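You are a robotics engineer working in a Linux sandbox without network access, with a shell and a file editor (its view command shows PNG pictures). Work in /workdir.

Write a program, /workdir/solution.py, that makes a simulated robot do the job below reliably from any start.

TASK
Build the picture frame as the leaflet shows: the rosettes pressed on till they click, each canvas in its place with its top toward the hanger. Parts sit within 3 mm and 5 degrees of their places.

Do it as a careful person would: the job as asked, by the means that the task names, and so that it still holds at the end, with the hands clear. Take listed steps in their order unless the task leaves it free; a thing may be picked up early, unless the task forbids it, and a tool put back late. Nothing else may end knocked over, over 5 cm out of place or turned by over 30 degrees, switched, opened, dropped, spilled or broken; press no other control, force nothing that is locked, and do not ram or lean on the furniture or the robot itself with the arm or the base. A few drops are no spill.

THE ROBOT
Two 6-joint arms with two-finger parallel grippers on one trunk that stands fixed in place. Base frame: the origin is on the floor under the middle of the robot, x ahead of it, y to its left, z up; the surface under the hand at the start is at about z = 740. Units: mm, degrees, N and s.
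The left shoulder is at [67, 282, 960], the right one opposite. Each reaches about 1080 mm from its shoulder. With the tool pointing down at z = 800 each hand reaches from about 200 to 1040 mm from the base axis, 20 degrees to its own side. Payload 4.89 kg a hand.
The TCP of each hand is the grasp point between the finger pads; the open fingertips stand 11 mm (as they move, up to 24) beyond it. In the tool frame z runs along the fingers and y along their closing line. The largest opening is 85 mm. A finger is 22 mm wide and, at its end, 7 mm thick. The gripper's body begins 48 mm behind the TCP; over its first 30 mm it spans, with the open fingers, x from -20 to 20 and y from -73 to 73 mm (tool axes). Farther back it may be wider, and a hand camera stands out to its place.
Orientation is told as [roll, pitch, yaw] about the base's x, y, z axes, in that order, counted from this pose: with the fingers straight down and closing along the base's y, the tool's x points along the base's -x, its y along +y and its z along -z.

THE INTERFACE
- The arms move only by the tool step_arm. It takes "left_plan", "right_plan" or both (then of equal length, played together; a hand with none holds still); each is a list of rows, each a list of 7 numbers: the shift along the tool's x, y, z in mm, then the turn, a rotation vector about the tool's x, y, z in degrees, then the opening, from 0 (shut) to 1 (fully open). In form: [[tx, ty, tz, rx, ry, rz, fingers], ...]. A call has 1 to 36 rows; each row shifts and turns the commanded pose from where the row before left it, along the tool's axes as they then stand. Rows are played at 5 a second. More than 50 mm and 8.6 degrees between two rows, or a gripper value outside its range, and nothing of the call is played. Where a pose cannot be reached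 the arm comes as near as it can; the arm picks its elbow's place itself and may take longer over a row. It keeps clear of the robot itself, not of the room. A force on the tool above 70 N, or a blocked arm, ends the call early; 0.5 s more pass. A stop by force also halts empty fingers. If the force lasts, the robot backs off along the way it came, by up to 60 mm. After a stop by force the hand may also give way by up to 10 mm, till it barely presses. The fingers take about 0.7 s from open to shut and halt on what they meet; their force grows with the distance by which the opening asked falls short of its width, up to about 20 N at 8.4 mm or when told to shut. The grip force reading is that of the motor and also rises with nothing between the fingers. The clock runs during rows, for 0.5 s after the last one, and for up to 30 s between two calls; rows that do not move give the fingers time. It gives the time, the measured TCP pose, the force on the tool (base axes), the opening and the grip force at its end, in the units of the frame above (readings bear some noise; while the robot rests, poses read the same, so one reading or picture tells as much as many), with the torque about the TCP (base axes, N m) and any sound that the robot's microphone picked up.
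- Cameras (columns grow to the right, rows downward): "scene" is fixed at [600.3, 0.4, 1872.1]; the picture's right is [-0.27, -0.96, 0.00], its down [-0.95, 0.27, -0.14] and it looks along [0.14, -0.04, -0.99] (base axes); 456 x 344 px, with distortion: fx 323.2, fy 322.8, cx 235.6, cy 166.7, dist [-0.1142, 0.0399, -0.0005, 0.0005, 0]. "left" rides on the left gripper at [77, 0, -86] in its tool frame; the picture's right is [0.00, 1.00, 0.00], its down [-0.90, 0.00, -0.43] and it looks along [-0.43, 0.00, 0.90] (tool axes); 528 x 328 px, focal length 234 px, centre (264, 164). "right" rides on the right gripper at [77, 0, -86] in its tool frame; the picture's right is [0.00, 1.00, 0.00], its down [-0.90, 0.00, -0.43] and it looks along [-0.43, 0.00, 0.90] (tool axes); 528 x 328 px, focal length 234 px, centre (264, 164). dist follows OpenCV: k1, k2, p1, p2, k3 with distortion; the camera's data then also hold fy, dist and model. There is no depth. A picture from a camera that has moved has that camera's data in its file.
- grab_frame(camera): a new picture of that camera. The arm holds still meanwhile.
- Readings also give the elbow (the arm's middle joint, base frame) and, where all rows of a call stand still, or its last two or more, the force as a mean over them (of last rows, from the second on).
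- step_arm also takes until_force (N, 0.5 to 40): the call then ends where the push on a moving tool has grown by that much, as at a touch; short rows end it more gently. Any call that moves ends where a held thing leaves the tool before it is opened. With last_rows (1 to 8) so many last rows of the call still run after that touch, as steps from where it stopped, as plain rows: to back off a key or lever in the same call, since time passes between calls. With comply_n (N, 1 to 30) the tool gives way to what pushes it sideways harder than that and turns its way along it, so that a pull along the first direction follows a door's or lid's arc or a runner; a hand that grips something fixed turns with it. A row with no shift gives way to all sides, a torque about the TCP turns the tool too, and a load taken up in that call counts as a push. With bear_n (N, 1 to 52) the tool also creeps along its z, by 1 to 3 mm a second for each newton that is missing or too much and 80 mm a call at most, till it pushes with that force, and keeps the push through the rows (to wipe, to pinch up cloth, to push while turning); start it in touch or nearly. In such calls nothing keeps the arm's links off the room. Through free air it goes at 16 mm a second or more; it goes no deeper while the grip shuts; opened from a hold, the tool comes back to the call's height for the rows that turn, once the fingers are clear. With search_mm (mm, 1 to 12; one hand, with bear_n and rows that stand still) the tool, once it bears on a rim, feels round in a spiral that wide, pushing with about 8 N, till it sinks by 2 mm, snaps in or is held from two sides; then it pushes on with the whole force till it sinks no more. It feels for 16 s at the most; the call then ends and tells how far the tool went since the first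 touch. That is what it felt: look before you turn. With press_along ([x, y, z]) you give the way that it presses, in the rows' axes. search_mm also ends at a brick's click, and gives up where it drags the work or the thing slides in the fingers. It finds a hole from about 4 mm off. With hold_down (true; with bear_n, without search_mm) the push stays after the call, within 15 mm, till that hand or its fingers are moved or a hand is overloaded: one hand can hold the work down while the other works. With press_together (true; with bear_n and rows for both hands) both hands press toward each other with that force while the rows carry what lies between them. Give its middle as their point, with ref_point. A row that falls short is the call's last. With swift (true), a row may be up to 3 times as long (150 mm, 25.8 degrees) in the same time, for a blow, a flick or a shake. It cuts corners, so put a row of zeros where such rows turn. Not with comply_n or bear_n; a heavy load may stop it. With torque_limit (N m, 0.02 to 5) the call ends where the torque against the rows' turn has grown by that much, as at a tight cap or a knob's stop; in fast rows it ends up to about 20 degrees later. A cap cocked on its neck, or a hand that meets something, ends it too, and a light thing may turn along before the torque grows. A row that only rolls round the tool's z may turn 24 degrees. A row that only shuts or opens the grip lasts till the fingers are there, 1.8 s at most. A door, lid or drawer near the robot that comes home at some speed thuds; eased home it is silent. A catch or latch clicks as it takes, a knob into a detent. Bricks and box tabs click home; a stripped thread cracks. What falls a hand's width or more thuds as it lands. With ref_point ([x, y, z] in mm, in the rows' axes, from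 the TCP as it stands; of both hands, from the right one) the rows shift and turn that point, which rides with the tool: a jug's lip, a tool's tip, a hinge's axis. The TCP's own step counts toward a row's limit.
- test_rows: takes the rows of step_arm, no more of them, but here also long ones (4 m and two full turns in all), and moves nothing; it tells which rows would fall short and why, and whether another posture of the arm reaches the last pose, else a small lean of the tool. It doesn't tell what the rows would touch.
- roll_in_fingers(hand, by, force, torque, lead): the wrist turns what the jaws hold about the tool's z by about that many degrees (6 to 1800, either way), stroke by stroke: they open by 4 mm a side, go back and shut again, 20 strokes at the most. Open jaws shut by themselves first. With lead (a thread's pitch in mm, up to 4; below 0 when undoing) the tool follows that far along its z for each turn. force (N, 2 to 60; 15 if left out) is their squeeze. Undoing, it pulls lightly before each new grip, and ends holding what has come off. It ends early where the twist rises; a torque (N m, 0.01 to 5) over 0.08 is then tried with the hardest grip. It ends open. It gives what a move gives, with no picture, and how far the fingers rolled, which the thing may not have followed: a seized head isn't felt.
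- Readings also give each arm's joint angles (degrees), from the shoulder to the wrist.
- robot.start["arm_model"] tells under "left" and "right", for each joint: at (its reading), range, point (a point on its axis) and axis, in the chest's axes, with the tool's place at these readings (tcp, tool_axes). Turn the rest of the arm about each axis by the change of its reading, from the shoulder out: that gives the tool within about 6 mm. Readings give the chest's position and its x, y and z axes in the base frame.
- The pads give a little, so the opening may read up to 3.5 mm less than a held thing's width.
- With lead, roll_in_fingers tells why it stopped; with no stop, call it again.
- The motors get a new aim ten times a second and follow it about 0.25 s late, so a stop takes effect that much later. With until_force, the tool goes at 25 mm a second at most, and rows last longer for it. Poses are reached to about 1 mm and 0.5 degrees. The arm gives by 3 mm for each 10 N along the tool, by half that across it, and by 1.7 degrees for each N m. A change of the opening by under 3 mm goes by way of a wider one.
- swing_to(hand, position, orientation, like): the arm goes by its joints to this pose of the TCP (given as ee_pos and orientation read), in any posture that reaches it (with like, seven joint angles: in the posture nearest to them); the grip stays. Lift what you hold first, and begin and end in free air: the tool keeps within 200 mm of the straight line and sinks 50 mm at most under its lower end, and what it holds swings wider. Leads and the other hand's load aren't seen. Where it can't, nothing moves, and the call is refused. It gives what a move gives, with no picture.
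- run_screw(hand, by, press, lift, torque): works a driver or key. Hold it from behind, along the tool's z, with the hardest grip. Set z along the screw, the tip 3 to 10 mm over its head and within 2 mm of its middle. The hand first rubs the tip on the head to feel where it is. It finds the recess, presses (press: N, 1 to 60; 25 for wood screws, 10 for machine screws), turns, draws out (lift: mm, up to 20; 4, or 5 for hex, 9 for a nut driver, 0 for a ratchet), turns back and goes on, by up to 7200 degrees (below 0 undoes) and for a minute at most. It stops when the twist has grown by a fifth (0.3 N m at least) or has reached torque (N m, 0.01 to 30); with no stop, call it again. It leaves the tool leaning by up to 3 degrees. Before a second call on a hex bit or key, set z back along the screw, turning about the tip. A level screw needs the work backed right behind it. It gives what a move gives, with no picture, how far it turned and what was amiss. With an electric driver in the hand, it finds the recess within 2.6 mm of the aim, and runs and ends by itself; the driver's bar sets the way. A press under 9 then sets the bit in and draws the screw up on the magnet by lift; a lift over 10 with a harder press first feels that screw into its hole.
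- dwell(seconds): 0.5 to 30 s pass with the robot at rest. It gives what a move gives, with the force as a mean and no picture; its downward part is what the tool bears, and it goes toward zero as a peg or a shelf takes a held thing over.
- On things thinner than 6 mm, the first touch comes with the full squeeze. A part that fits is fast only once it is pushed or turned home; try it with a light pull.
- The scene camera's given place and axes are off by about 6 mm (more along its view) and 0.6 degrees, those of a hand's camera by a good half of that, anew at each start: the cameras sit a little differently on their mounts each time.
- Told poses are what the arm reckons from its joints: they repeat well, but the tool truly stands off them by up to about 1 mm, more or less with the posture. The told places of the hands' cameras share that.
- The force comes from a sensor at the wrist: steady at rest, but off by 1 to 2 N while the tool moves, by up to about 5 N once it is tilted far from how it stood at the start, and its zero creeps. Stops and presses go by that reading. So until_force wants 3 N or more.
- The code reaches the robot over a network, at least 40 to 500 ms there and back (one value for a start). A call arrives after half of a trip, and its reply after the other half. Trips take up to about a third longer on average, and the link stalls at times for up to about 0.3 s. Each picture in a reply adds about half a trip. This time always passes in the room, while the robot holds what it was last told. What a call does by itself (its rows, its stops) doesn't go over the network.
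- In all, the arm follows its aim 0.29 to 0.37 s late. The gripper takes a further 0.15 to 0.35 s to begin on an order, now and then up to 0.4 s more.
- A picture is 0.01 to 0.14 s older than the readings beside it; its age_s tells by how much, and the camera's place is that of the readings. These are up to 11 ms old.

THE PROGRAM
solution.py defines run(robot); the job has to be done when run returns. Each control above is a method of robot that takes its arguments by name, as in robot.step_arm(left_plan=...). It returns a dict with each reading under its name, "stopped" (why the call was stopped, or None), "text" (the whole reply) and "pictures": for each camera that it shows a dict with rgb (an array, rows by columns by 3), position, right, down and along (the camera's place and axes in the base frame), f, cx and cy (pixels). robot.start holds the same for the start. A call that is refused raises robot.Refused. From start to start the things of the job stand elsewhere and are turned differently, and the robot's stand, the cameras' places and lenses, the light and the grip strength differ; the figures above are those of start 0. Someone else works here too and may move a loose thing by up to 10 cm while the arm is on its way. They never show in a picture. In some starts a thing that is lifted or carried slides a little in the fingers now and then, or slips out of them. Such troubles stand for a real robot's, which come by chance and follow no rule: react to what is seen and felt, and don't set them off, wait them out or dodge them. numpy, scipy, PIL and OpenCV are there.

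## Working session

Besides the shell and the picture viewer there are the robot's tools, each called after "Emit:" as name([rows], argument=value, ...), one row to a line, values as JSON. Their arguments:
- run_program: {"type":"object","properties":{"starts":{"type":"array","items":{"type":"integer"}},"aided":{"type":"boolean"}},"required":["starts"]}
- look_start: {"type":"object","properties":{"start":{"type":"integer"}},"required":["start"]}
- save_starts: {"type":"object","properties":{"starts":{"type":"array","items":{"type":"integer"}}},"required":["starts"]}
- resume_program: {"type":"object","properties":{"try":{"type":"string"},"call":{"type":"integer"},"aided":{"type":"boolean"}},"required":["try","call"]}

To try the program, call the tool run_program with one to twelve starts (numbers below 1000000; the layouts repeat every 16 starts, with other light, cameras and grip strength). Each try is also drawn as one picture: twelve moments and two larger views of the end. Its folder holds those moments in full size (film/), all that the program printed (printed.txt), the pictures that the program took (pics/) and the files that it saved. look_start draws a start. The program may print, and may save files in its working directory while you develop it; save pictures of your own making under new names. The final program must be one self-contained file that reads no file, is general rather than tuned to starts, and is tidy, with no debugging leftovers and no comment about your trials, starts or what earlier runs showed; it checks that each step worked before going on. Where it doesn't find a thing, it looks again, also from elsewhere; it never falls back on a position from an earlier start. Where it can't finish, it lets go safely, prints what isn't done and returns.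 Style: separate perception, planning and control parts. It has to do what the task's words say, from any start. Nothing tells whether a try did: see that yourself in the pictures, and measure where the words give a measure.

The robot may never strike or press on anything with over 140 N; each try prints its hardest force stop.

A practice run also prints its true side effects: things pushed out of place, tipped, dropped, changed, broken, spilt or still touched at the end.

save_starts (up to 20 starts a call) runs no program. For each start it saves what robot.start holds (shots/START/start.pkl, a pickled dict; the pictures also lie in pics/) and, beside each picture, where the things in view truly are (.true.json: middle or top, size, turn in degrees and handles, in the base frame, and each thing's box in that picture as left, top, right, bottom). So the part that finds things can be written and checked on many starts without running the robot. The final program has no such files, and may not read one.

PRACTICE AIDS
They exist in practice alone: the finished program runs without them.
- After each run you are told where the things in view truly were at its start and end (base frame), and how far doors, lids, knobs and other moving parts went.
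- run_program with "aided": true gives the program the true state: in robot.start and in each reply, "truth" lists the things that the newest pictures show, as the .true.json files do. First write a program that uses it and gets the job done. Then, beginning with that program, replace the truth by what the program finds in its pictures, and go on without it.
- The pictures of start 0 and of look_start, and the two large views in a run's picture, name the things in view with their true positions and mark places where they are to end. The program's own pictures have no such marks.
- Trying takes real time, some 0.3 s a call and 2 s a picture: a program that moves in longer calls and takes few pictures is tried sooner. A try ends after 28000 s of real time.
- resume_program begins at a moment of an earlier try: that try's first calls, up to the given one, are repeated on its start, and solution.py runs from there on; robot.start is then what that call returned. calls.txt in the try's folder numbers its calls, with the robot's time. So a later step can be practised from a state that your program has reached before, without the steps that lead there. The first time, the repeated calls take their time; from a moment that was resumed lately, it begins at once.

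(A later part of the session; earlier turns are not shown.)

```bash
cd /workdir && sed -n 420,800p src/c_perception.py
```

```text
            if view.sees(points.reshape(-1, 3)).all():
                colours = tints(sample(view.smooth, view.project(points)), view.camera.table_colour)
                peaks.append(np.median(np.ptp(colours[..., 1] - colours[..., 2], axis=0)))
        evidence.append(np.median(peaks) if peaks else 0.0)
    return evidence[0] - evidence[1]


def look_template(kind, yaw, step):
    """A zero-mean picture of a part with a rim of table, and the area that it covers."""
    half = np.array(kind.size[:2]) / 2 + (3 if kind.motif else 10)
    extent = np.ceil(abs(turn("z", yaw)[:2, :2]) @ half / step)
    x, y = np.meshgrid(*(np.arange(-2 * n, 2 * n + 1) * step / 2 for n in extent))
    x, y = np.moveaxis(np.dstack([x, y]) @ turn("z", yaw)[:2, :2], 2, 0)
    picture = tints(cv2.GaussianBlur(look_from_above(kind, x, y), (0, 0), 1.3)[::2, ::2], GREEN)
    area = ((abs(x) <= half[0]) & (abs(y) <= half[1]))[::2, ::2]
    return (picture - picture[area].mean(0)) * area[..., None], area.astype(np.float32)


def match_look(image, step, kind, yaws):
    """For each pixel of a map of tints, the best likeness to a part that lies there, and its yaw."""
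    stack = np.dstack([image, (image ** 2).sum(2)])
    best, best_yaw = np.zeros(image.shape[:2], np.float32), np.zeros(image.shape[:2])
    for yaw in yaws:
        template, area = look_template(kind, yaw, step)
        match = sum(cv2.filter2D(image[..., c], -1, template[..., c]) for c in range(3))
        sums = cv2.filter2D(stack, -1, area)
        energy = np.maximum(sums[..., 3] - (sums[..., :3] ** 2).sum(2) / area.sum(), 1e-6)
        own = (template ** 2).sum()
        score = match / np.sqrt(own * np.maximum(energy, 0.3 * own)) * np.minimum(1, 4 * own / energy)
        best_yaw[score > best] = yaw
        best = np.maximum(best, score)
    return best, best_yaw


class TableMap:
    """Some views laid together into one picture of the table from above."""
    STEP = 2.0
    PLANE = TABLE_Z + 12

    def __init__(self, views, low=(560, -740), high=(1240, 740)):
        self.low = np.array(low, float)
        x, y = np.meshgrid(*(np.arange(a, b, self.STEP) for a, b in zip(low, high)))
        self.points = np.dstack([x, y, np.full_like(x, self.PLANE)])
        warped = [self._warp(view) for view in views]
        self._learn_table_colours(views, warped)
        total = sum(weight for _, weight in warped)
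        self.seen = total > 0
        self.image = sum(tints(colours, view.camera.table_colour) * weight[..., None]
                         for view, (colours, weight) in zip(views, warped)) / (total[..., None] + 1e-30)
        self.image = self.image.astype(np.float32)
        self.bare = (self.seen & (abs(self.image[..., 1:]) < 0.2).all(2)).astype(np.uint8)

    @classmethod
    def around(cls, views, place):
        return cls(views, place[:2, 3] - 300, place[:2, 3] + 300)

    def _warp(self, view):
        pixels = view.project(self.points)
        inset = sample(cv2.distanceTransform(view.free_pixels(), cv2.DIST_L2, 3), pixels)
        span = np.linalg.norm(self.points - view.eye[:3, 3], axis=2)
        return sample(view.smooth, pixels), (np.minimum(inset / 12, 1) ** 3 * (300 / span) ** 16)

    def _learn_table_colours(self, views, warped):
        middle = (self.points[..., 0] > 660) & (self.points[..., 0] < 1060) & (abs(self.points[..., 1]) < 560)
        for camera in (view.camera for view in views):
            if camera.table_colour is None:
                colours = np.vstack([colours[(weight > 0) & middle]
                                     for view, (colours, weight) in zip(views, warped) if view.camera is camera])
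                greenness = (colours[:, 1] + 1) / (colours[:, 0] + 1)
                camera.table_colour = np.median(colours[greenness >= np.percentile(greenness, 35)], axis=0)

    @cached_property
    def _coarse(self):
        return cv2.pyrDown(self.image)

    @cached_property
    def _extent(self):
        disc = cv2.getStructuringElement(cv2.MORPH_ELLIPSE, (9, 9))
        _, labels, stats, _ = cv2.connectedComponentsWithStats(cv2.morphologyEx(self.bare, cv2.MORPH_OPEN, disc))
        areas = np.r_[0, stats[1:, cv2.CC_STAT_AREA]]
        patches = cv2.findNonZero((areas[labels] >= 0.2 * areas.max()).astype(np.uint8))
        return cv2.fillConvexPoly(np.zeros_like(self.bare), cv2.convexHull(patches), 1) > 0

    @cached_property
    def leaflet(self):
        """The leaflet, found as a strip of its width in the back half that does not look like table."""
        odd, points = colour_misfit(self._coarse, 0), self.points[::2, ::2]
        allowed = self._extent[::2, ::2] & (points[..., 0] > np.median(self.points[self._extent][:, 0]))
        grid = 2 * self.STEP * np.dstack(np.meshgrid(np.arange(-20, 21), np.arange(-62, 63)))
        fits = []
        for yaw in range(-20, 21):
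            x, y = np.moveaxis(grid @ turn("z", yaw)[:2, :2], 2, 0)
            paper = (x > 0) & (x < 30) & (abs(y) < Leaflet.HALF_WIDTH)
            rim = (abs(x) < 30) & (abs(y) < Leaflet.HALF_WIDTH + 30) & ~paper
            scores = cv2.filter2D(odd, -1, paper / paper.sum() - rim / rim.sum())[allowed]
            fits.append((scores.max(), *points[allowed][scores.argmax(), :2], TABLE_Z, yaw))
        return Leaflet(level(*max(fits)[1:]))

    @cached_property
    def top(self):
        """Where the table top is."""
        return self._extent & ~self.leaflet.hides(self.points)

    def lookup(self, mask, points):
        """The values of a mask of this map at points on the table; False outside it."""
        column, row = np.moveaxis(np.rint((points[..., :2] - self.low) / self.STEP).astype(int), -1, 0)
        inside = (row >= 0) & (row < mask.shape[0]) & (column >= 0) & (column < mask.shape[1])
        return inside & mask[np.clip(row, 0, mask.shape[0] - 1), np.clip(column, 0, mask.shape[1] - 1)]

    def space_round(self, place, reach):
        """Points over the table round a place, up to the height at which a part would lie on the frame."""
        points = np.mgrid[-reach:reach + 1:5, -reach:reach + 1:5, 7:32:8].reshape(3, -1).T + (*place[:2, 3], TABLE_Z)
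        return points[self.lookup(self.top, points)]

    def find(self, kind, allowed, count):
        """Up to count best matches of a kind whose middles lie in the allowed mask."""
        swing = np.clip(np.degrees(20 / kind.size[0]), 4, 15)
        yaws = [0.0] if kind is ROSETTE else np.arange(0, kind.symmetry, swing)
        score, best_yaw = match_look(self._coarse, 2 * self.STEP, kind, yaws)
        score[~allowed[::2, ::2]] = 0
        found = []
        while len(found) < count and score.max() > 0.4:
            row, column = np.unravel_index(score.argmax(), score.shape)
            yaws = best_yaw[row, column] + swing * np.linspace(-2 / 3, 2 / 3, 5)
            found.append(self._refine(kind, 2 * row, 2 * column, yaws))
            score[self.covered_by(found[-1], 8)[::2, ::2]] = 0
            score[row, column] = 0
        return found

    def _refine(self, kind, row, column, yaws):
        half = round((np.hypot(*kind.size[:2]) / 2 + 24) / self.STEP)
        window = np.pad(self.image, ((half, half), (half, half), (0, 0)))
        window = window[row:row + 2 * half + 1, column:column + 2 * half + 1]
        middle = slice(half - 3, half + 4)
        score, best_yaw = (grid[middle, middle] for grid in match_look(window, self.STEP, kind, yaws))
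        best = np.unravel_index(score.argmax(), score.shape)
        x, y = self.low + self.STEP * np.array([column + best[1] - 3, row + best[0] - 3])
        return Part(kind, level(x, y, TABLE_Z, best_yaw[best]), float(score[best]))

    def covered_by(self, part, margin):
        local = apply(inverse(part.place), self.points)
        return (abs(local[..., :2]) < np.array(part.kind.size[:2]) / 2 + margin).all(2)


def detect(table_map, views, wanted, region, known=(), least_support=0.0):
    """Looks for so many parts of each kind in a region of a map, beside the known ones. Large things go first."""
    found = []
    for kind in sorted(wanted, key=lambda kind: -kind.size[0] * kind.size[1]):
        allowed = region.copy()
        for other in [*known, *found]:
            allowed &= ~table_map.covered_by(other, kind.size[1] / 2 - 2)
        candidates = []
        for part in table_map.find(kind, allowed, wanted[kind] + 2):
            near = sorted(views, key=lambda view: -view.sees(apply(part.place, kind.shape.corners)).sum()
                          + distance(view.eye, part.place) / 1000)[:2]
            place, support = fit_lying(near, part, shift=8)
            if kind.motif:
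                place = upright_canvas(near[0], kind, place)
            if support >= least_support:
                candidates.append(Part(kind, place, (2 * part.score + support) / 3))
        count = len(found) + wanted[kind]
        for part in sorted(candidates, key=lambda part: -part.score):
            if part.score > 0.5 and len(found) < count and table_map.lookup(allowed, part.place[:3, 3]):
                found.append(part)
                allowed &= ~table_map.covered_by(part, kind.size[1] / 2 - 2)
    return found


def upright_canvas(view, kind, place):
    """The pose of a canvas, turned half round if its picture shows the other way up."""
    return place @ level(0, 0, 0, 180) if motif_match(view, kind, place)[1] < 0 else place


# --------------------------------------------------------------------------------------
# Finding a part in any pose, also on top of others
# --------------------------------------------------------------------------------------

def colour_misfit(seen, expected):
    """From 0 for like tints to 1 for quite unlike ones. Light and shade count for less."""
    squares = (seen - expected) ** 2 @ np.array([0.4, 1, 1], np.float32)
    return squares / (squares + 0.09)


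@cache
def probes_of(kind):
    """Points of a part that show a known colour from every side, and those colours."""
    length, width, height = kind.size
    if kind.righted and not kind.upright.motif:
        points, colours = probes_of(kind.upright)
        return apply(kind.stance, points), colours
    if kind.motif:
        x, y = np.meshgrid(np.linspace(-31, 31, 10), np.linspace(-21, 21, 7))
        blurred = cv2.GaussianBlur(kind.shape.picture, (0, 0), 0.8)
        colours = sample(blurred, np.dstack([x + 33.75, y + 23.75]) / 2.5).reshape(-1, 3)
        return np.c_[x.ravel(), y.ravel(), np.full(x.size, height)], colours
    axes = [np.linspace(-half + 1.5, half - 1.5, count)
            for half, count in ((length / 2, 5 if kind is ROSETTE else 14), (width / 2, 5 if kind is ROSETTE else 3))]
    points = np.array(list(itertools.product(*axes, (1.5, height - 1.5))))
    points = points[within(points, kind.shape.boxes)]
    return points, np.tile(np.float32(kind.shape.patches[0][0]), (len(points), 1))


class Surprise:
    """One view at half its size, set against what the table with some known bodies should look like."""

    def __init__(self, view, bodies, table_map):
        self.view = view
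        free = view.free_pixels()[::2, ::2] > 0
        pixels = 2 * np.indices(free.shape)[::-1].reshape(2, -1).T
        rays = np.c_[(pixels - view.centre) / view.focal, np.ones(len(pixels))]
        eye, ways = view.eye[:3, 3], rays @ view.eye[:3, :3].T
        ground = eye + ways * (table_map.PLANE - eye[2]) / np.minimum(ways[:, 2:], -1e-3)
        self.free = free & table_map.lookup(table_map.top, ground).reshape(free.shape)
        self.seen = tints(cv2.pyrDown(view.smooth), view.camera.table_colour)
        expected, self.depth = self._render(rays, bodies)
        self.misfit = colour_misfit(self.seen, view.camera.tints_of(cv2.GaussianBlur(expected, (0, 0), 0.6)))

    def _render(self, rays, bodies):
        size = self.free.shape
        colours, depth = np.full((*size, 3), GREEN, np.float32), np.full(size, np.inf)
        for shape, place in bodies:
            eye = inverse(place) @ self.view.eye
            ways = rays @ eye[:3, :3].T
            aimed = np.isfinite(first_hits(eye[:3, 3], ways, shape.corners[None, [0, -1]]))
            hits = np.full(len(rays), np.inf)
            hits[aimed] = first_hits(eye[:3, 3], ways[aimed], shape.boxes)
            nearest = hits.reshape(size) < depth
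            depth[nearest] = hits.reshape(size)[nearest]
            points = 0.999 * (eye[:3, 3] + np.minimum(hits, 1e4)[:, None] * ways).reshape(*size, 3)
            paint(colours, shape, np.where(nearest, points[..., 0], 1e4), points[..., 1])
        return colours, depth

    def locate(self, points):
        """The pixels of points, and whether the points would show there."""
        local = apply(inverse(self.view.eye), points)
        pixels = np.rint((local[..., :2] / np.maximum(local[..., 2:], 1) * self.view.focal + self.view.centre) / 2)
        index = tuple(np.clip(pixels[..., 1 - i], 0, self.free.shape[i] - 1).astype(int) for i in (0, 1))
        return index, self.free[index] & (local[..., 2] < self.depth[index] + 2)

    def gains(self, points, colours):
        """How much better these colours at these points explain the picture, and which of the points show."""
        index, shown = self.locate(points)
        return (self.misfit[index] - colour_misfit(self.seen[index], self.view.camera.tints_of(colours))) * shown, shown


def clearance(kind, place, bodies):
    """By how much a part at that pose floats over the table and the bodies; below zero if it is sunk in them."""
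    inner = np.array(kind.size[:2]) / 2 - 2.5
    points = kind.shape.edges[0]
    points = apply(place, np.c_[np.clip(points[:, :2], -inner, inner), points[:, 2]])
    overhead, drops = points * (1, 1, 0) + (TABLE_Z + 100) * UP, [np.full(len(points), 100.0)]
    for shape, other in bodies:
        drops.append(first_hits(apply(inverse(other), overhead), np.tile(-other[2, :3], (len(points), 1)), shape.boxes))
    return (points[:, 2] - overhead[:, 2] + np.min(drops, 0)).min()


def fit_tilted(views, kind, place, occluders, slide):
    """Refines a part in all directions. Returns its pose and the support for it."""
    middle = pose((0, 0, kind.size[2] / 2))
    swing, roll = (np.degrees(4 / size) for size in kind.size[:2])
    spin = ROSETTE.symmetry / 2 if kind.upright is ROSETTE else 0
    for ranges in ((slide, 2.5, 3, 0, 0, spin), (0, 1, 1.5, roll, swing, swing), (slide, 1, 1, 0, 0, 0)):
        fit = fit_bodies(views, [(kind.shape, place)], place @ middle, ranges, (slide, 3, 3, 3, 3, 5), occluders)
        place = fit.motion @ place
    if kind.righted and kind.upright is ROSETTE:
        alike = (place @ kind.stance @ level(0, 0, 0, angle) @ inverse(kind.stance) for angle in range(0, 360, 2))
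        place = min(alike, key=tilt_of)
    return place, fit.support


def hole_doubt(views, part, occluders):
    """From 0 to 1: whether a rosette lacks a dark hole where its underside should be, or has one on its top."""
    place, evidence = part.place @ part.kind.stance, []
    middles = np.array([(0, 0, 0), *circle(1.2, 6), *circle(2.4, 12)])
    targets = middles[:, None] + np.vstack([circle(1.2, 4), circle(5.5, 12)])
    for view in views:
        sight = apply(inverse(place), view.eye[:3, 3])
        facing = sight[2] / np.linalg.norm(sight)
        points = apply(place, targets + (0, 0, 10 * (facing > 0)))
        if abs(facing) > 0.6 and view.sees(points[0], occluders).all():
            brightness = sample(view.smooth, view.project(points))[..., :2].sum(2)
            contrast = (brightness[:, :4].mean(1) / (brightness[:, 4:].min(1) + 1)).min()
            evidence.append(np.clip(np.sign(facing) * (0.78 - contrast) / 0.2, 0, 1))
    return np.mean(evidence) if evidence else 0.0


class Search:
    """Looks in some views for a part that the known bodies do not account for."""

    def __init__(self, views, bodies, table_map):
        self.views, self.bodies = views, bodies
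        self.surprises = [Surprise(view, bodies, table_map) for view in views]

    def presence(self, kind, place):
        """From -1 to 1: whether the colours speak for a part at that pose. It is 0 if little of it would show."""
        points, colours = probes_of(kind)
        gains, shown = np.hstack([surprise.gains(apply(place, points), colours) for surprise in self.surprises])
        return gains.sum() / shown.sum() if shown.sum() >= len(points) / 5 else 0.0

    def colour_scores(self, kind, places):
        """For many poses, how much a part in each of them would explain of the pictures."""
        probes, colours = probes_of(kind)
        scores = []
        for batch in np.array_split(places, len(places) // 1000 + 1):
            points = np.einsum("nij,kj->nki", batch[:, :3, :3], probes) + batch[:, None, :3, 3]
            gain = np.mean([surprise.gains(points, colours)[0].mean(1) for surprise in self.surprises], 0)
            scores.append(gain - 0.02 * np.maximum(TABLE_Z - points[..., 2].min(1), 0))
        return np.concatenate(scores)

    def likely_poses(self, kind, middles, count):
        """The level poses, with their middles at some of the given points, for which the colours speak most."""
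        odd, shown = 0, 0
        for surprise in self.surprises:
            index, visible = surprise.locate(middles)
            odd, shown = odd + surprise.misfit[index] * visible, shown + visible
        oddness = odd / np.maximum(shown, 2)
        middles = middles[np.argsort(-oddness)[:np.clip((oddness > 0.3).sum(), 1, 3000)]]
        swing = ROSETTE.symmetry if kind is ROSETTE else np.clip(np.degrees(24 / kind.size[0]), 5, 18)
        places = twists(np.array([(x, y, z - kind.size[2] / 2, 0, 0, yaw)
                                  for x, y, z in middles for yaw in np.arange(0, kind.symmetry, swing)]))
        scores = self.colour_scores(kind, places)
        for _ in range(count):
            best = places[scores.argmax()]
            yield best
            scores[(abs(apply(inverse(best), places[:, :3, 3])[:, :2]) < np.array(kind.size[:2]) / 2 + 5).all(1)] = -1

    def climb(self, kind, place):
        """Moves a pose to where the colours speak most for it, by trying ever closer clouds of poses round it."""
        random = np.random.default_rng(0)
        swing = 0 if kind is ROSETTE else np.clip(np.degrees(20 / kind.size[0]), 5, 12)
        spread = np.array([max(4, kind.size[0] / 20), 4, 5, swing if kind.upright.motif else 0, swing, swing])
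        for _ in range(12):
            steps = random.normal(size=(400, 6)) * spread
            best = steps[np.argsort(-self.colour_scores(kind, place @ twists(steps)))[:40]]
            place, spread = place @ twist(best.mean(0)), 1.2 * best.std(0)
        return place

    def stance_fits(self, part):
        """Fits of a part on each of its faces, lying flat on what is under it or leaning on something."""
        middle, is_round = apply(part.place, (0, 0, part.kind.size[2] / 2)), part.kind.upright is ROSETTE
        bodies = [body for body in self.bodies if distance(body[1], part.place) < 350]
        swing, slide = 24 if is_round else 6, max(4, part.kind.size[0] / 10)
        for kind in stances_of(part.kind.upright):
            for yaw in range(0, 360, 360 if not kind.righted else 45 if is_round else 180):
                flat = level(*middle[:2], TABLE_Z, yaw_of(part.place) + yaw)
                height = -clearance(kind, flat, bodies)
                for guess in (flat, raised(flat, height)) if height > 1 else (flat,):
                    yield Part(kind, *fit_lying(self.views, Part(kind, guess), bodies, 7, swing, slide))
                if height > 1 or part.is_stray:
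                    guess = part.place @ level(0, 0, (part.kind.size[2] - kind.size[2]) / 2, yaw)
                    guess = raised(guess, max(0, -clearance(kind, guess, bodies) - 3))
                    place, support = fit_tilted(self.views, kind, guess, bodies, slide)
                    yield Part(kind, place, support - 0.08)

    def rated(self, fit):
        """A fit whose score also tells whether a part can lie like that, and whether the colours agree."""
        score = fit.score - 0.08 * max(0, abs(clearance(fit.kind, fit.place, self.bodies)) - 2)
        score += 0.4 * (self.presence(fit.kind, fit.place) - 0.3) - 0.03 * (fit.kind.righted is not None)
        if fit.kind.upright is ROSETTE:
            score -= 0.4 * hole_doubt(self.views, fit, self.bodies)
        return replace(fit, score=score)

    def lie_of(self, part):
        """How a part that may have fallen lies."""
        return max(map(self.rated, self.stance_fits(part)), key=lambda fit: fit.score)

    def strays(self, kind, middles):
        """The ways in which a part of that kind seems to lie with its middle near one of some points."""
        looks = stances_of(kind)[::2] if kind.motif else (kind,)
        guesses = [Part(look, self.climb(look, place))
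                   for look in looks for place in self.likely_poses(look, middles, 3)]
        presences = [self.presence(guess.kind, guess.place) for guess in guesses]
        return [self.lie_of(guess) for guess, presence in zip(guesses, presences) if presence > max(0.1, *presences) / 2]


def best_of(fits, least_score):
    """The best of some fits if it is good enough, as a list of one or none."""
    return sorted((fit for fit in fits if fit.score > least_score), key=lambda fit: fit.score)[-1:]
```

```bash
cd /workdir && cat src/f_job.py
```

```text
# ======================================================================================
# The job
# ======================================================================================

SURVEY_TARGETS = ((790, 430), (790, 130), (980, 130), (980, 430))
SURVEY_VIEWS = ((345, 0), (320, 25), (330, -25))            # span and yaw, in turn
CALIBRATION_VIEWS = ((220, 0, 0), (160, 50, 0), (160, 95, 0), (160, 135, 0), (160, 0, -30), (160, -45, 0),
                     (160, -90, -25), (160, -135, 0))     # span, yaw and pitch
SEARCH_VIEWS = ((320, 0), (240, 100), (240, -100))          # span and yaw
CLOSE_VIEWS = ((170, 0), (170, 100), (170, -100))
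LEAST_SUPPORT = 0.42
PATIENCE = 16       # so many carries or searches in a row may fail to add a part to the frame


class Eyes:
    """Takes the hands round for pictures and keeps the layout up to date."""

    def __init__(self, hands):
        self.hands = hands
        self.layout = None
        self.survey_views = itertools.cycle(SURVEY_VIEWS)

    def views_from(self, hand, viewpoints):
        views = []
        for tool in viewpoints:
            if tool is not None:
                hand.travel(tool, MAX_OPENING)
                views.append(hand.look())
        return views

    def views_round(self, hand, place, spans_and_yaws):
        target = np.r_[place[:2, 3], TABLE_Z]
        return self.views_from(hand, [hand.arm.viewpoint(target, span, yaw * hand.arm.side)
                                      for span, yaw in spans_and_yaws])

    def survey(self):
        """Pictures of the whole table, from other places than the last time."""
        views, (span, yaw) = [], next(self.survey_views)
        for name in ("left", "right"):
            hand = self.hands.use(name)
            targets = [np.array([x, y * hand.arm.side, TABLE_Z]) for x, y in SURVEY_TARGETS]
            views += self.views_from(hand, [hand.arm.viewpoint(target, span, yaw) for target in targets])
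        return views

    def find_board(self, views, table_map):
        """Finds the board and its hanger, and learns from it how the cameras sit. Returns its pose."""
        found = detect(table_map, views, {BOARD: 1}, table_map.top)
        if not found:
            raise Setback("the board is not to be seen")
        board, close_views = found[0].place, []
        for name in ("right", "left"):
            hand = self.hands.use(name)
            target = board[:3, 3] + (-30, 50 * hand.arm.side, 0)
            own_views = self.views_from(hand, [hand.arm.viewpoint(target, span, yaw * hand.arm.side, pitch)
                                               for span, yaw, pitch in CALIBRATION_VIEWS])
            board = calibrate(own_views, board)
            if board is None:
                raise Setback(f"the {name} camera's views of the board do not agree")
            close_views += own_views
        hanger = hanger_side(close_views, board)
        if abs(hanger) < 0.1:
            raise Setback("the hanger is not to be seen")
        return board @ level(0, 0, 0, 0 if hanger > 0 else 180)

    def get_ready(self):
        views = self.survey()
        rough_map = TableMap(views)
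        for hand in self.hands:
            hand.arm.leaflet = rough_map.leaflet
        self.layout = Layout(self.find_board(views, rough_map), TableMap(views))
        self.look_for_parts(views, self.layout.table_map)
        for part in self.layout.loose:
            part.doubtful = False

    # ---- loose parts -------------------------------------------------------------------

    def search(self, views, bodies):
        return Search(views, bodies, self.layout.table_map)

    def look_for_parts(self, views, table_map, least_support=0.0):
        """Looks for the missing parts on the table, and forgets those that neither show nor lie under another."""
        layout, unseen = self.layout, []
        if layout.loose:
            search = self.search(views, layout.frame())
            unseen = [part for part in layout.loose if search.presence(part.kind, part.place) < -0.15]
            layout.loose = [part for part in layout.loose if part not in unseen]
        region = table_map.seen & layout.table_map.lookup(layout.table_map.top, table_map.points)
        layout.loose += detect(table_map, views, layout.missing(), region, [Part(BOARD, layout.board), *layout.loose],
                               least_support)
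        for part in unseen:
            if layout.missing()[part.kind.upright] and any(other.covers(part) for other in layout.loose):
                layout.loose.append(part)

    def look_for_strays(self, views, place, reach):
        """Looks for the missing parts of the present step in any pose, also on top of other things."""
        layout = self.layout
        for kind in {slot.kind for slot in layout.open_slots()} & set(layout.missing()):
            middles = layout.table_map.space_round(place, reach)
            layout.loose += best_of(self.search(views, layout.bodies()).strays(kind, middles), 0.3)

    def examine(self, part):
        """Looks closely at a part that may have fallen over."""
        layout = self.layout
        hand = self.hands.use("left" if part.place[1, 3] > 0 else "right")
        views = self.views_round(hand, part.place, CLOSE_VIEWS)
        layout.loose.remove(part)
        if views:
            search = self.search(views, layout.bodies())
            fits = [search.lie_of(part)]
            if fits[0].score < 0.7:
                fits += search.strays(part.kind.upright, layout.table_map.space_round(part.place, 50))
            layout.loose += [replace(fit, doubtful=False) for fit in best_of(fits, LEAST_SUPPORT)]

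    def look_near(self, hand, place):
        """Looks afresh round a place, and from more sides as long as something is missing."""
        views = []
        for span_and_yaw in SEARCH_VIEWS:
            views += self.views_round(hand, place, [span_and_yaw])
            if views:
                self.look_for_parts(views, TableMap.around(views, place), 0.55)
                if not self.layout.missing():
                    return
        if views:
            for slot in self.layout.open_slots():
                if self.layout.missing()[slot.kind] and slot.kind is not ROSETTE:
                    self.sees_in_place(views, slot)
            self.look_for_strays(views, place, 200)

    def look_everywhere(self):
        views = self.survey()
        self.look_for_parts(views, TableMap(views))
        if self.layout.missing():
            self.look_near(self.hands.active, self.layout.board)
            self.look_for_strays(views, self.layout.board, 750)

    def sight_part(self, hand, part, shift):
        """Checks that a part lies where it was, and refines its place."""
        view, others = hand.look(), self.layout.near(part.place, without=part)
        place, support = fit_lying([view], part, others, shift)
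        if support < LEAST_SUPPORT or self.search([view], others).presence(part.kind, place) < -0.05:
            self.layout.loose.remove(part)
            raise Setback(f"the {part.kind.name} is not where it was")
        part.place = place
        if part.kind.motif and motif_match(view, part.kind, place)[1] < -0.2:
            part.place = place @ level(0, 0, 0, 180)
            raise Setback(f"the {part.kind.name} lies the other way up")

    def sight_load(self, hand, keen=True, occluders=()):
        """Looks how the load sits in the fingers. Returns the view."""
        hand.check_load()
        load, view = hand.load, hand.look()
        held, support = track_held(view, load.kind, load.held, keen, occluders)
        if support > 0.35:
            load.held = held
        return view

    # ---- the frame ---------------------------------------------------------------------

    def fit_board(self, views, board, occluders=(), shift=4.0):
        """The board's pose near a guess, and its support. Canvases have too much play to count."""
        bodies = shifted(self.layout.frame(), board @ inverse(self.layout.board))
        return fit_frame(views, [body for body in bodies if body[0].picture is None],
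                         [*occluders, *(body for body in bodies if body[0].picture is not None)], shift)

    def sight_frame(self, views, occluders=()):
        """Refines where the frame stands."""
        layout = self.layout
        board, support = self.fit_board(views, layout.board, occluders)
        if support < 0.55:
            wide_board, wide_support = self.fit_board(views, layout.board, occluders, 12)
            if wide_support > max(0.55, support + 0.15):
                board, support = wide_board, wide_support
        if support < 0.35:
            raise FrameLost("the board is not where it was")
        layout.board = board

    def sight_spine(self, view, occluders):
        """Refines where the long divider stands in its groove."""
        layout = self.layout
        place, support = fit_fitted([view], LONG_DIVIDER, layout.board @ layout.fitted[SPINE],
                                    [*occluders, *layout.frame(without=SPINE)], play=0.25)
        if support > 0.5:
            layout.fitted[SPINE] = inverse(layout.board) @ place

    def find_frame(self, hand):
        """Looks for the frame, as far as it is built, round the place where it was."""
        layout = self.layout
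        views = self.views_round(hand, layout.board, ((345, 0), (345, 70)))
        table_map = TableMap.around(views, layout.board)
        kind = replace(BOARD, mounted=tuple((slot.kind.shape, place) for slot, place in layout.fitted.items()))
        guesses = [layout.board]
        for part in table_map.find(kind, table_map.seen, 1):
            swing = wrap(yaw_of(part.place) - yaw_of(layout.board), 180)
            guesses.append(level(*part.place[:3, 3], yaw_of(layout.board) + swing))
        board, support = max((self.fit_board(views, guess, shift=10) for guess in guesses), key=lambda fit: fit[1])
        if support < LEAST_SUPPORT:
            raise FrameLost("the board is not to be seen")
        layout.board = board

    def sees_in_place(self, views, slot):
        """Whether the slot's part shows in it, the right way up. If so, it is noted as fitted."""
        layout, kind = self.layout, slot.kind
        others = layout.frame(without=slot)
        place, support = fit_fitted(views, kind, layout.seat(slot), others)
        if kind.motif:
            alike, upright = np.mean([motif_match(view, kind, place) for view in views], 0)
            seen = upright > 0 and support > (0.25 if alike > 0.7 else LEAST_SUPPORT)
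        else:
            seen = support > LEAST_SUPPORT
        seen = (seen and distance(place, layout.board @ slot.seat) < 3.6
                and self.search(views, others).presence(kind, place) > 0)
        if seen:
            layout.fitted[slot] = inverse(layout.board) @ place
        return seen

    def check_slots(self, views, slots):
        """Takes a part off the list of the fitted if it does not show in its slot. A rosette's click is proof enough."""
        for slot in slots:
            if not self.sees_in_place(views, slot) and slot.kind is not ROSETTE:
                del self.layout.fitted[slot]
                raise Setback(f"the {slot.label} does not show in its place")

    def inspect(self, hand):
        """A last look at the finished picture."""
        views = self.views_round(hand, self.layout.board, ((210, 0), (210, 100)))
        self.sight_frame(views)
        self.check_slots(views, STEPS[-1])


class Job:
    """Plans and carries until the frame is built."""

    def __init__(self, robot):
        self.hands = Hands(robot)
        self.eyes = Eyes(self.hands)
        self.planner = None
        self.done = False

    @property
    def layout(self):
        return self.eyes.layout

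    # ---- one carry ---------------------------------------------------------------------

    def pick(self, hand, move):
        part, grip = move.part, move.grip
        hand.travel(raised(move.source @ grip.approach, APPROACH), grip.width + move.slack)
        self.eyes.sight_part(hand, part, 6)
        goal = move.source @ grip.approach
        hand.follow([raised(goal, 28)], stride=10)
        hand.follow([goal], stride=5, until_force=8)
        self.eyes.sight_part(hand, part, 3)
        if abs(hand.tool[2, 3] - goal[2, 3]) > 2.5 or distance(hand.tool, move.source @ grip.approach) > 3.5:
            raise Setback(f"the fingers did not get round the {part.kind.name}")
        hand.set_opening(0)
        hand.load = Load.taken(part.kind, grip, inverse(hand.tool) @ move.source)
        self.layout.loose.remove(part)
        if not hand.is_holding:
            hand.let_go(move.slack)
            raise Setback(f"the fingers missed the {part.kind.name}")
        hand.rise(15)
        hand.check_load()

    def put_down(self, hand, spot):
        """Sets the load on the table."""
        kind = hand.load.kind
        hand.travel(raised(spot, CARRY_HEIGHT - TABLE_Z) @ inverse(hand.load.held))
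        if not kind.righted:
            self.eyes.sight_load(hand)
        goal = spot @ inverse(hand.load.held)
        if not hand.follow([raised(goal, 25), raised(goal, 4)], stride=5, until_force=6):
            hand.lower(goal[2, 3] - 2)
        hand.check_load()
        if apply(hand.tool, hand_points(hand.load.width))[:, 2].min() > TABLE_Z + kind.size[2] + 2:
            raise Setback(f"something is in the way of the {kind.name}")
        middle = apply(spot, (0, 0, kind.size[2] / 2))
        place = level(*middle[:2], TABLE_Z, yaw_of(spot))
        self.layout.loose.append(Part(kind, place, doubtful=not kind.upright.motif))
        hand.let_go(NARROW_SLACK)

    def put_back(self, hand, attitude=pose()):
        """Sets the load on the nearest free spot of the table."""
        spot = self.planner.resting_spot(hand.arm, hand.load, hand.tool, attitude)
        if spot is None:
            raise Setback(f"there is no room for the {hand.load.kind.name}")
        self.put_down(hand, spot)

    def turn_over(self, hand, grip):
        """Sets a fallen part down a turn nearer to upright."""
        kind = hand.load.kind
        if kind.upright is ROSETTE:
            self.put_back(hand, tipped(kind, grip))
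        else:
            self.put_back(self.hands.hand_over(self.planner.handover(hand.arm, kind, grip)))

    def height_over_seat(self, hand, slot, points=None):
        """How high the load stands over its seat, at the pads or at the highest of some of its points."""
        points = [hand.load.pinch] if points is None else points
        height = apply(inverse(self.layout.seat(slot)) @ hand.tool @ hand.load.held, points)[:, 2].max()
        return height - slot.kind.release_height

    def is_seated(self, hand, slot):
        """Whether the load has gone all the way down, at the pads and at its ends."""
        if self.height_over_seat(hand, slot) > 8:
            return False
        self.eyes.sight_load(hand, False, self.layout.frame())
        return (self.height_over_seat(hand, slot) < 2.3
                and self.height_over_seat(hand, slot, slot.kind.shape.corners[::2]) < 4.5)

    def slide_in(self, hand, slot, bottom):
        """Slides a divider that has caught on the edge of a pad into the groove beside it."""
        offset = (inverse(self.layout.board @ slot.seat) @ hand.tool @ hand.load.held)[1, 3]
        for shift in (-1.4, 2.6):
            if hand.is_holding and 1.0 < self.height_over_seat(hand, slot) < 4.8:
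                hand.slide((shift if offset > 0 else -shift) * (hand.tool @ hand.load.held)[:3, 1])
                hand.lower(bottom)

    def set_in(self, hand, slot, aim):
        """One try to take the load straight down to its seat. Returns whether it is in."""
        kind, seat = slot.kind, self.layout.seat(slot)
        goal = seat @ aim.best @ inverse(hand.load.held)
        if not self.planner.has_room(hand.arm, goal, hand.load.width):
            raise Setback(f"the {kind.name} sits badly in the fingers")
        entry, bottom = raised(goal, kind.entry_height + 3.5), goal[2, 3] - 2.5
        hand.clicked = False
        if hand.follow([entry], stride=5, until_force=8):
            return False
        hand.settle(entry, aim.play)
        hand.lower(bottom)
        aim.missed(*(inverse(seat) @ hand.tool @ hand.load.held)[:2, 3])
        if kind in (LONG_DIVIDER, SHORT_DIVIDER):
            self.slide_in(hand, slot, bottom)
        elif self.height_over_seat(hand, slot) > 3 and hand.is_holding and not hand.clicked:
            hand.feel_for_pegs()
        if kind is not ROSETTE:
            return self.is_seated(hand, slot)
        if not hand.clicked and hand.is_holding and self.height_over_seat(hand, slot) < 6:
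            hand.lower(goal[2, 3] - 10, 25, stride=1)
        return hand.clicked

    def dip_in(self, hand, slot, attempt):
        """One try to take a canvas into its cell, corner first. Returns whether it is in."""
        paths = self.planner.dipping_paths(hand.arm, slot, hand.load)
        if not paths:
            raise Setback(f"the {slot.kind.name} sits badly in the fingers")
        path = paths[attempt % len(paths)]
        if not hand.follow(path[:2], stride=5, swing=3, until_force=8):
            hand.follow(path[2:], stride=1.5, swing=2, until_force=10)
        return self.is_seated(hand, slot)

    def insert(self, hand, slot):
        """Takes the load to its slot and sets it in, with a fresh look after each miss."""
        kind, load, seat = slot.kind, hand.load, self.layout.seat(slot)
        hand.travel(raised(seat, CARRY_HEIGHT - seat[2, 3]) @ inverse(load.held))
        aim = Aim(0.5 if kind is SHORT_DIVIDER else 0.85)
        for attempt in range(10 if kind is SHORT_DIVIDER else 5):
            view = self.eyes.sight_load(hand)
            carried = [(kind.shape, view.tool @ load.held)]
            self.eyes.sight_frame([view], carried)
            if kind is SHORT_DIVIDER:
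                self.eyes.sight_spine(view, carried)
            if self.dip_in(hand, slot, attempt) if kind.motif else self.set_in(hand, slot, aim):
                return
            hand.rise()
        raise Setback(f"the {slot.label} does not go in")

    def fit(self, hand, slot):
        """Sets the load into its slot, lets go and checks it."""
        self.insert(hand, slot)
        hand.let_go(RELEASE_SLACK if slot.kind.motif else NARROW_SLACK)
        self.layout.fitted[slot] = inverse(self.layout.board) @ self.layout.seat(slot)
        view = hand.look()
        self.eyes.sight_frame([view])
        self.eyes.check_slots([view], [slot])

    def carry(self, move):
        hand = self.hands.use(move.arm.name)
        self.pick(hand, move)
        if move.slot:
            self.fit(hand, move.slot)
        elif move.spot is not None:
            self.put_down(hand, move.spot)
        else:
            self.turn_over(hand, move.grip)

    def drag(self, drag):
        """Draws a part or the frame along under the shut fingers."""
        hand, part = self.hands.use(drag.arm.name), drag.part
        hand.travel(raised(drag.tool, APPROACH), 0)
        if part:
            self.eyes.sight_part(hand, part, 6)
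        else:
            self.eyes.sight_frame([hand.look()])
        hand.follow([raised(drag.tool, 8)], stride=5, until_force=6)
        if hand.lower(drag.tool[2, 3] - 4):
            raise Setback("the fingers found nothing to drag")
        hand.slide(drag.way)
        hand.rise(30)
        if part:
            part.place, part.doubtful = pose(drag.way) @ part.place, True
        else:
            self.eyes.find_frame(hand)

    # ---- the whole ---------------------------------------------------------------------

    def empty(self, hand):
        """Lifts a hand clear and puts its load, if any, back on the table."""
        if not hand.is_holding:
            hand.load = None
        hand.rise()
        self.hands.use(hand.name)
        if hand.load:
            self.put_back(hand)

    def recover(self, setback):
        """Empties the hand and looks afresh at the place where things went wrong."""
        hand = self.hands.active
        place = hand.tool
        self.empty(hand)
        if self.planner:
            self.planner.shunned.append(place)
            if isinstance(setback, FrameLost):
                self.eyes.find_frame(hand)
            self.eyes.look_near(hand, place)

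    def advance(self):
        """Does the next thing that has to be done."""
        if self.planner is None:
            self.eyes.get_ready()
            self.planner = Planner([hand.arm for hand in self.hands], self.layout)
        slots = self.layout.open_slots()
        if not slots:
            self.eyes.inspect(self.hands.active)
            self.done = True
            return
        if any(self.layout.missing()[slot.kind] for slot in slots):
            self.eyes.look_everywhere()
            slots = self.layout.open_slots()
        for part in [part for part in self.layout.loose if part.doubtful]:
            self.eyes.examine(part)
        move = self.planner.next_move(slots)
        if isinstance(move, Drag):
            self.drag(move)
        elif move:
            self.carry(move)
        elif self.planner.shunned:
            self.planner.shunned.clear()
        elif slots:
            print("no way to fetch the", slots[0].label)
            self.layout.loose = [part for part in self.layout.loose if part.kind.upright is not slots[0].kind]

    def build(self):
        setback, most_fitted, fruitless = None, 0, 0
        while not self.done and fruitless < PATIENCE:
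            try:
                if setback:
                    self.recover(setback)
                setback = None
                self.advance()
            except Setback as trouble:
                print(trouble)
                setback = trouble
            fitted = len(self.layout.fitted) if self.layout else 0
            most_fitted, fruitless = max(most_fitted, fitted), 0 if fitted > most_fitted else fruitless + 1

    def finish(self):
        """Lets go of whatever is held, takes the hands clear and says what is not done."""
        hand = self.hands.active
        try:
            self.empty(hand)
        except Setback as trouble:
            print(trouble)
            if hand.load:
                hand.lower(TABLE_Z, stride=3)
                hand.let_go(NARROW_SLACK)
        self.hands.park()
        left = [slot.label for slot in SLOTS if not self.layout or slot not in self.layout.fitted]
        print("not done: " + ", ".join(left) if left else "the frame is built")


def run(robot):
    job = Job(robot)
    try:
        job.build()
    except Exception as error:
        print("the job was broken off:", repr(error))
    job.finish()
```

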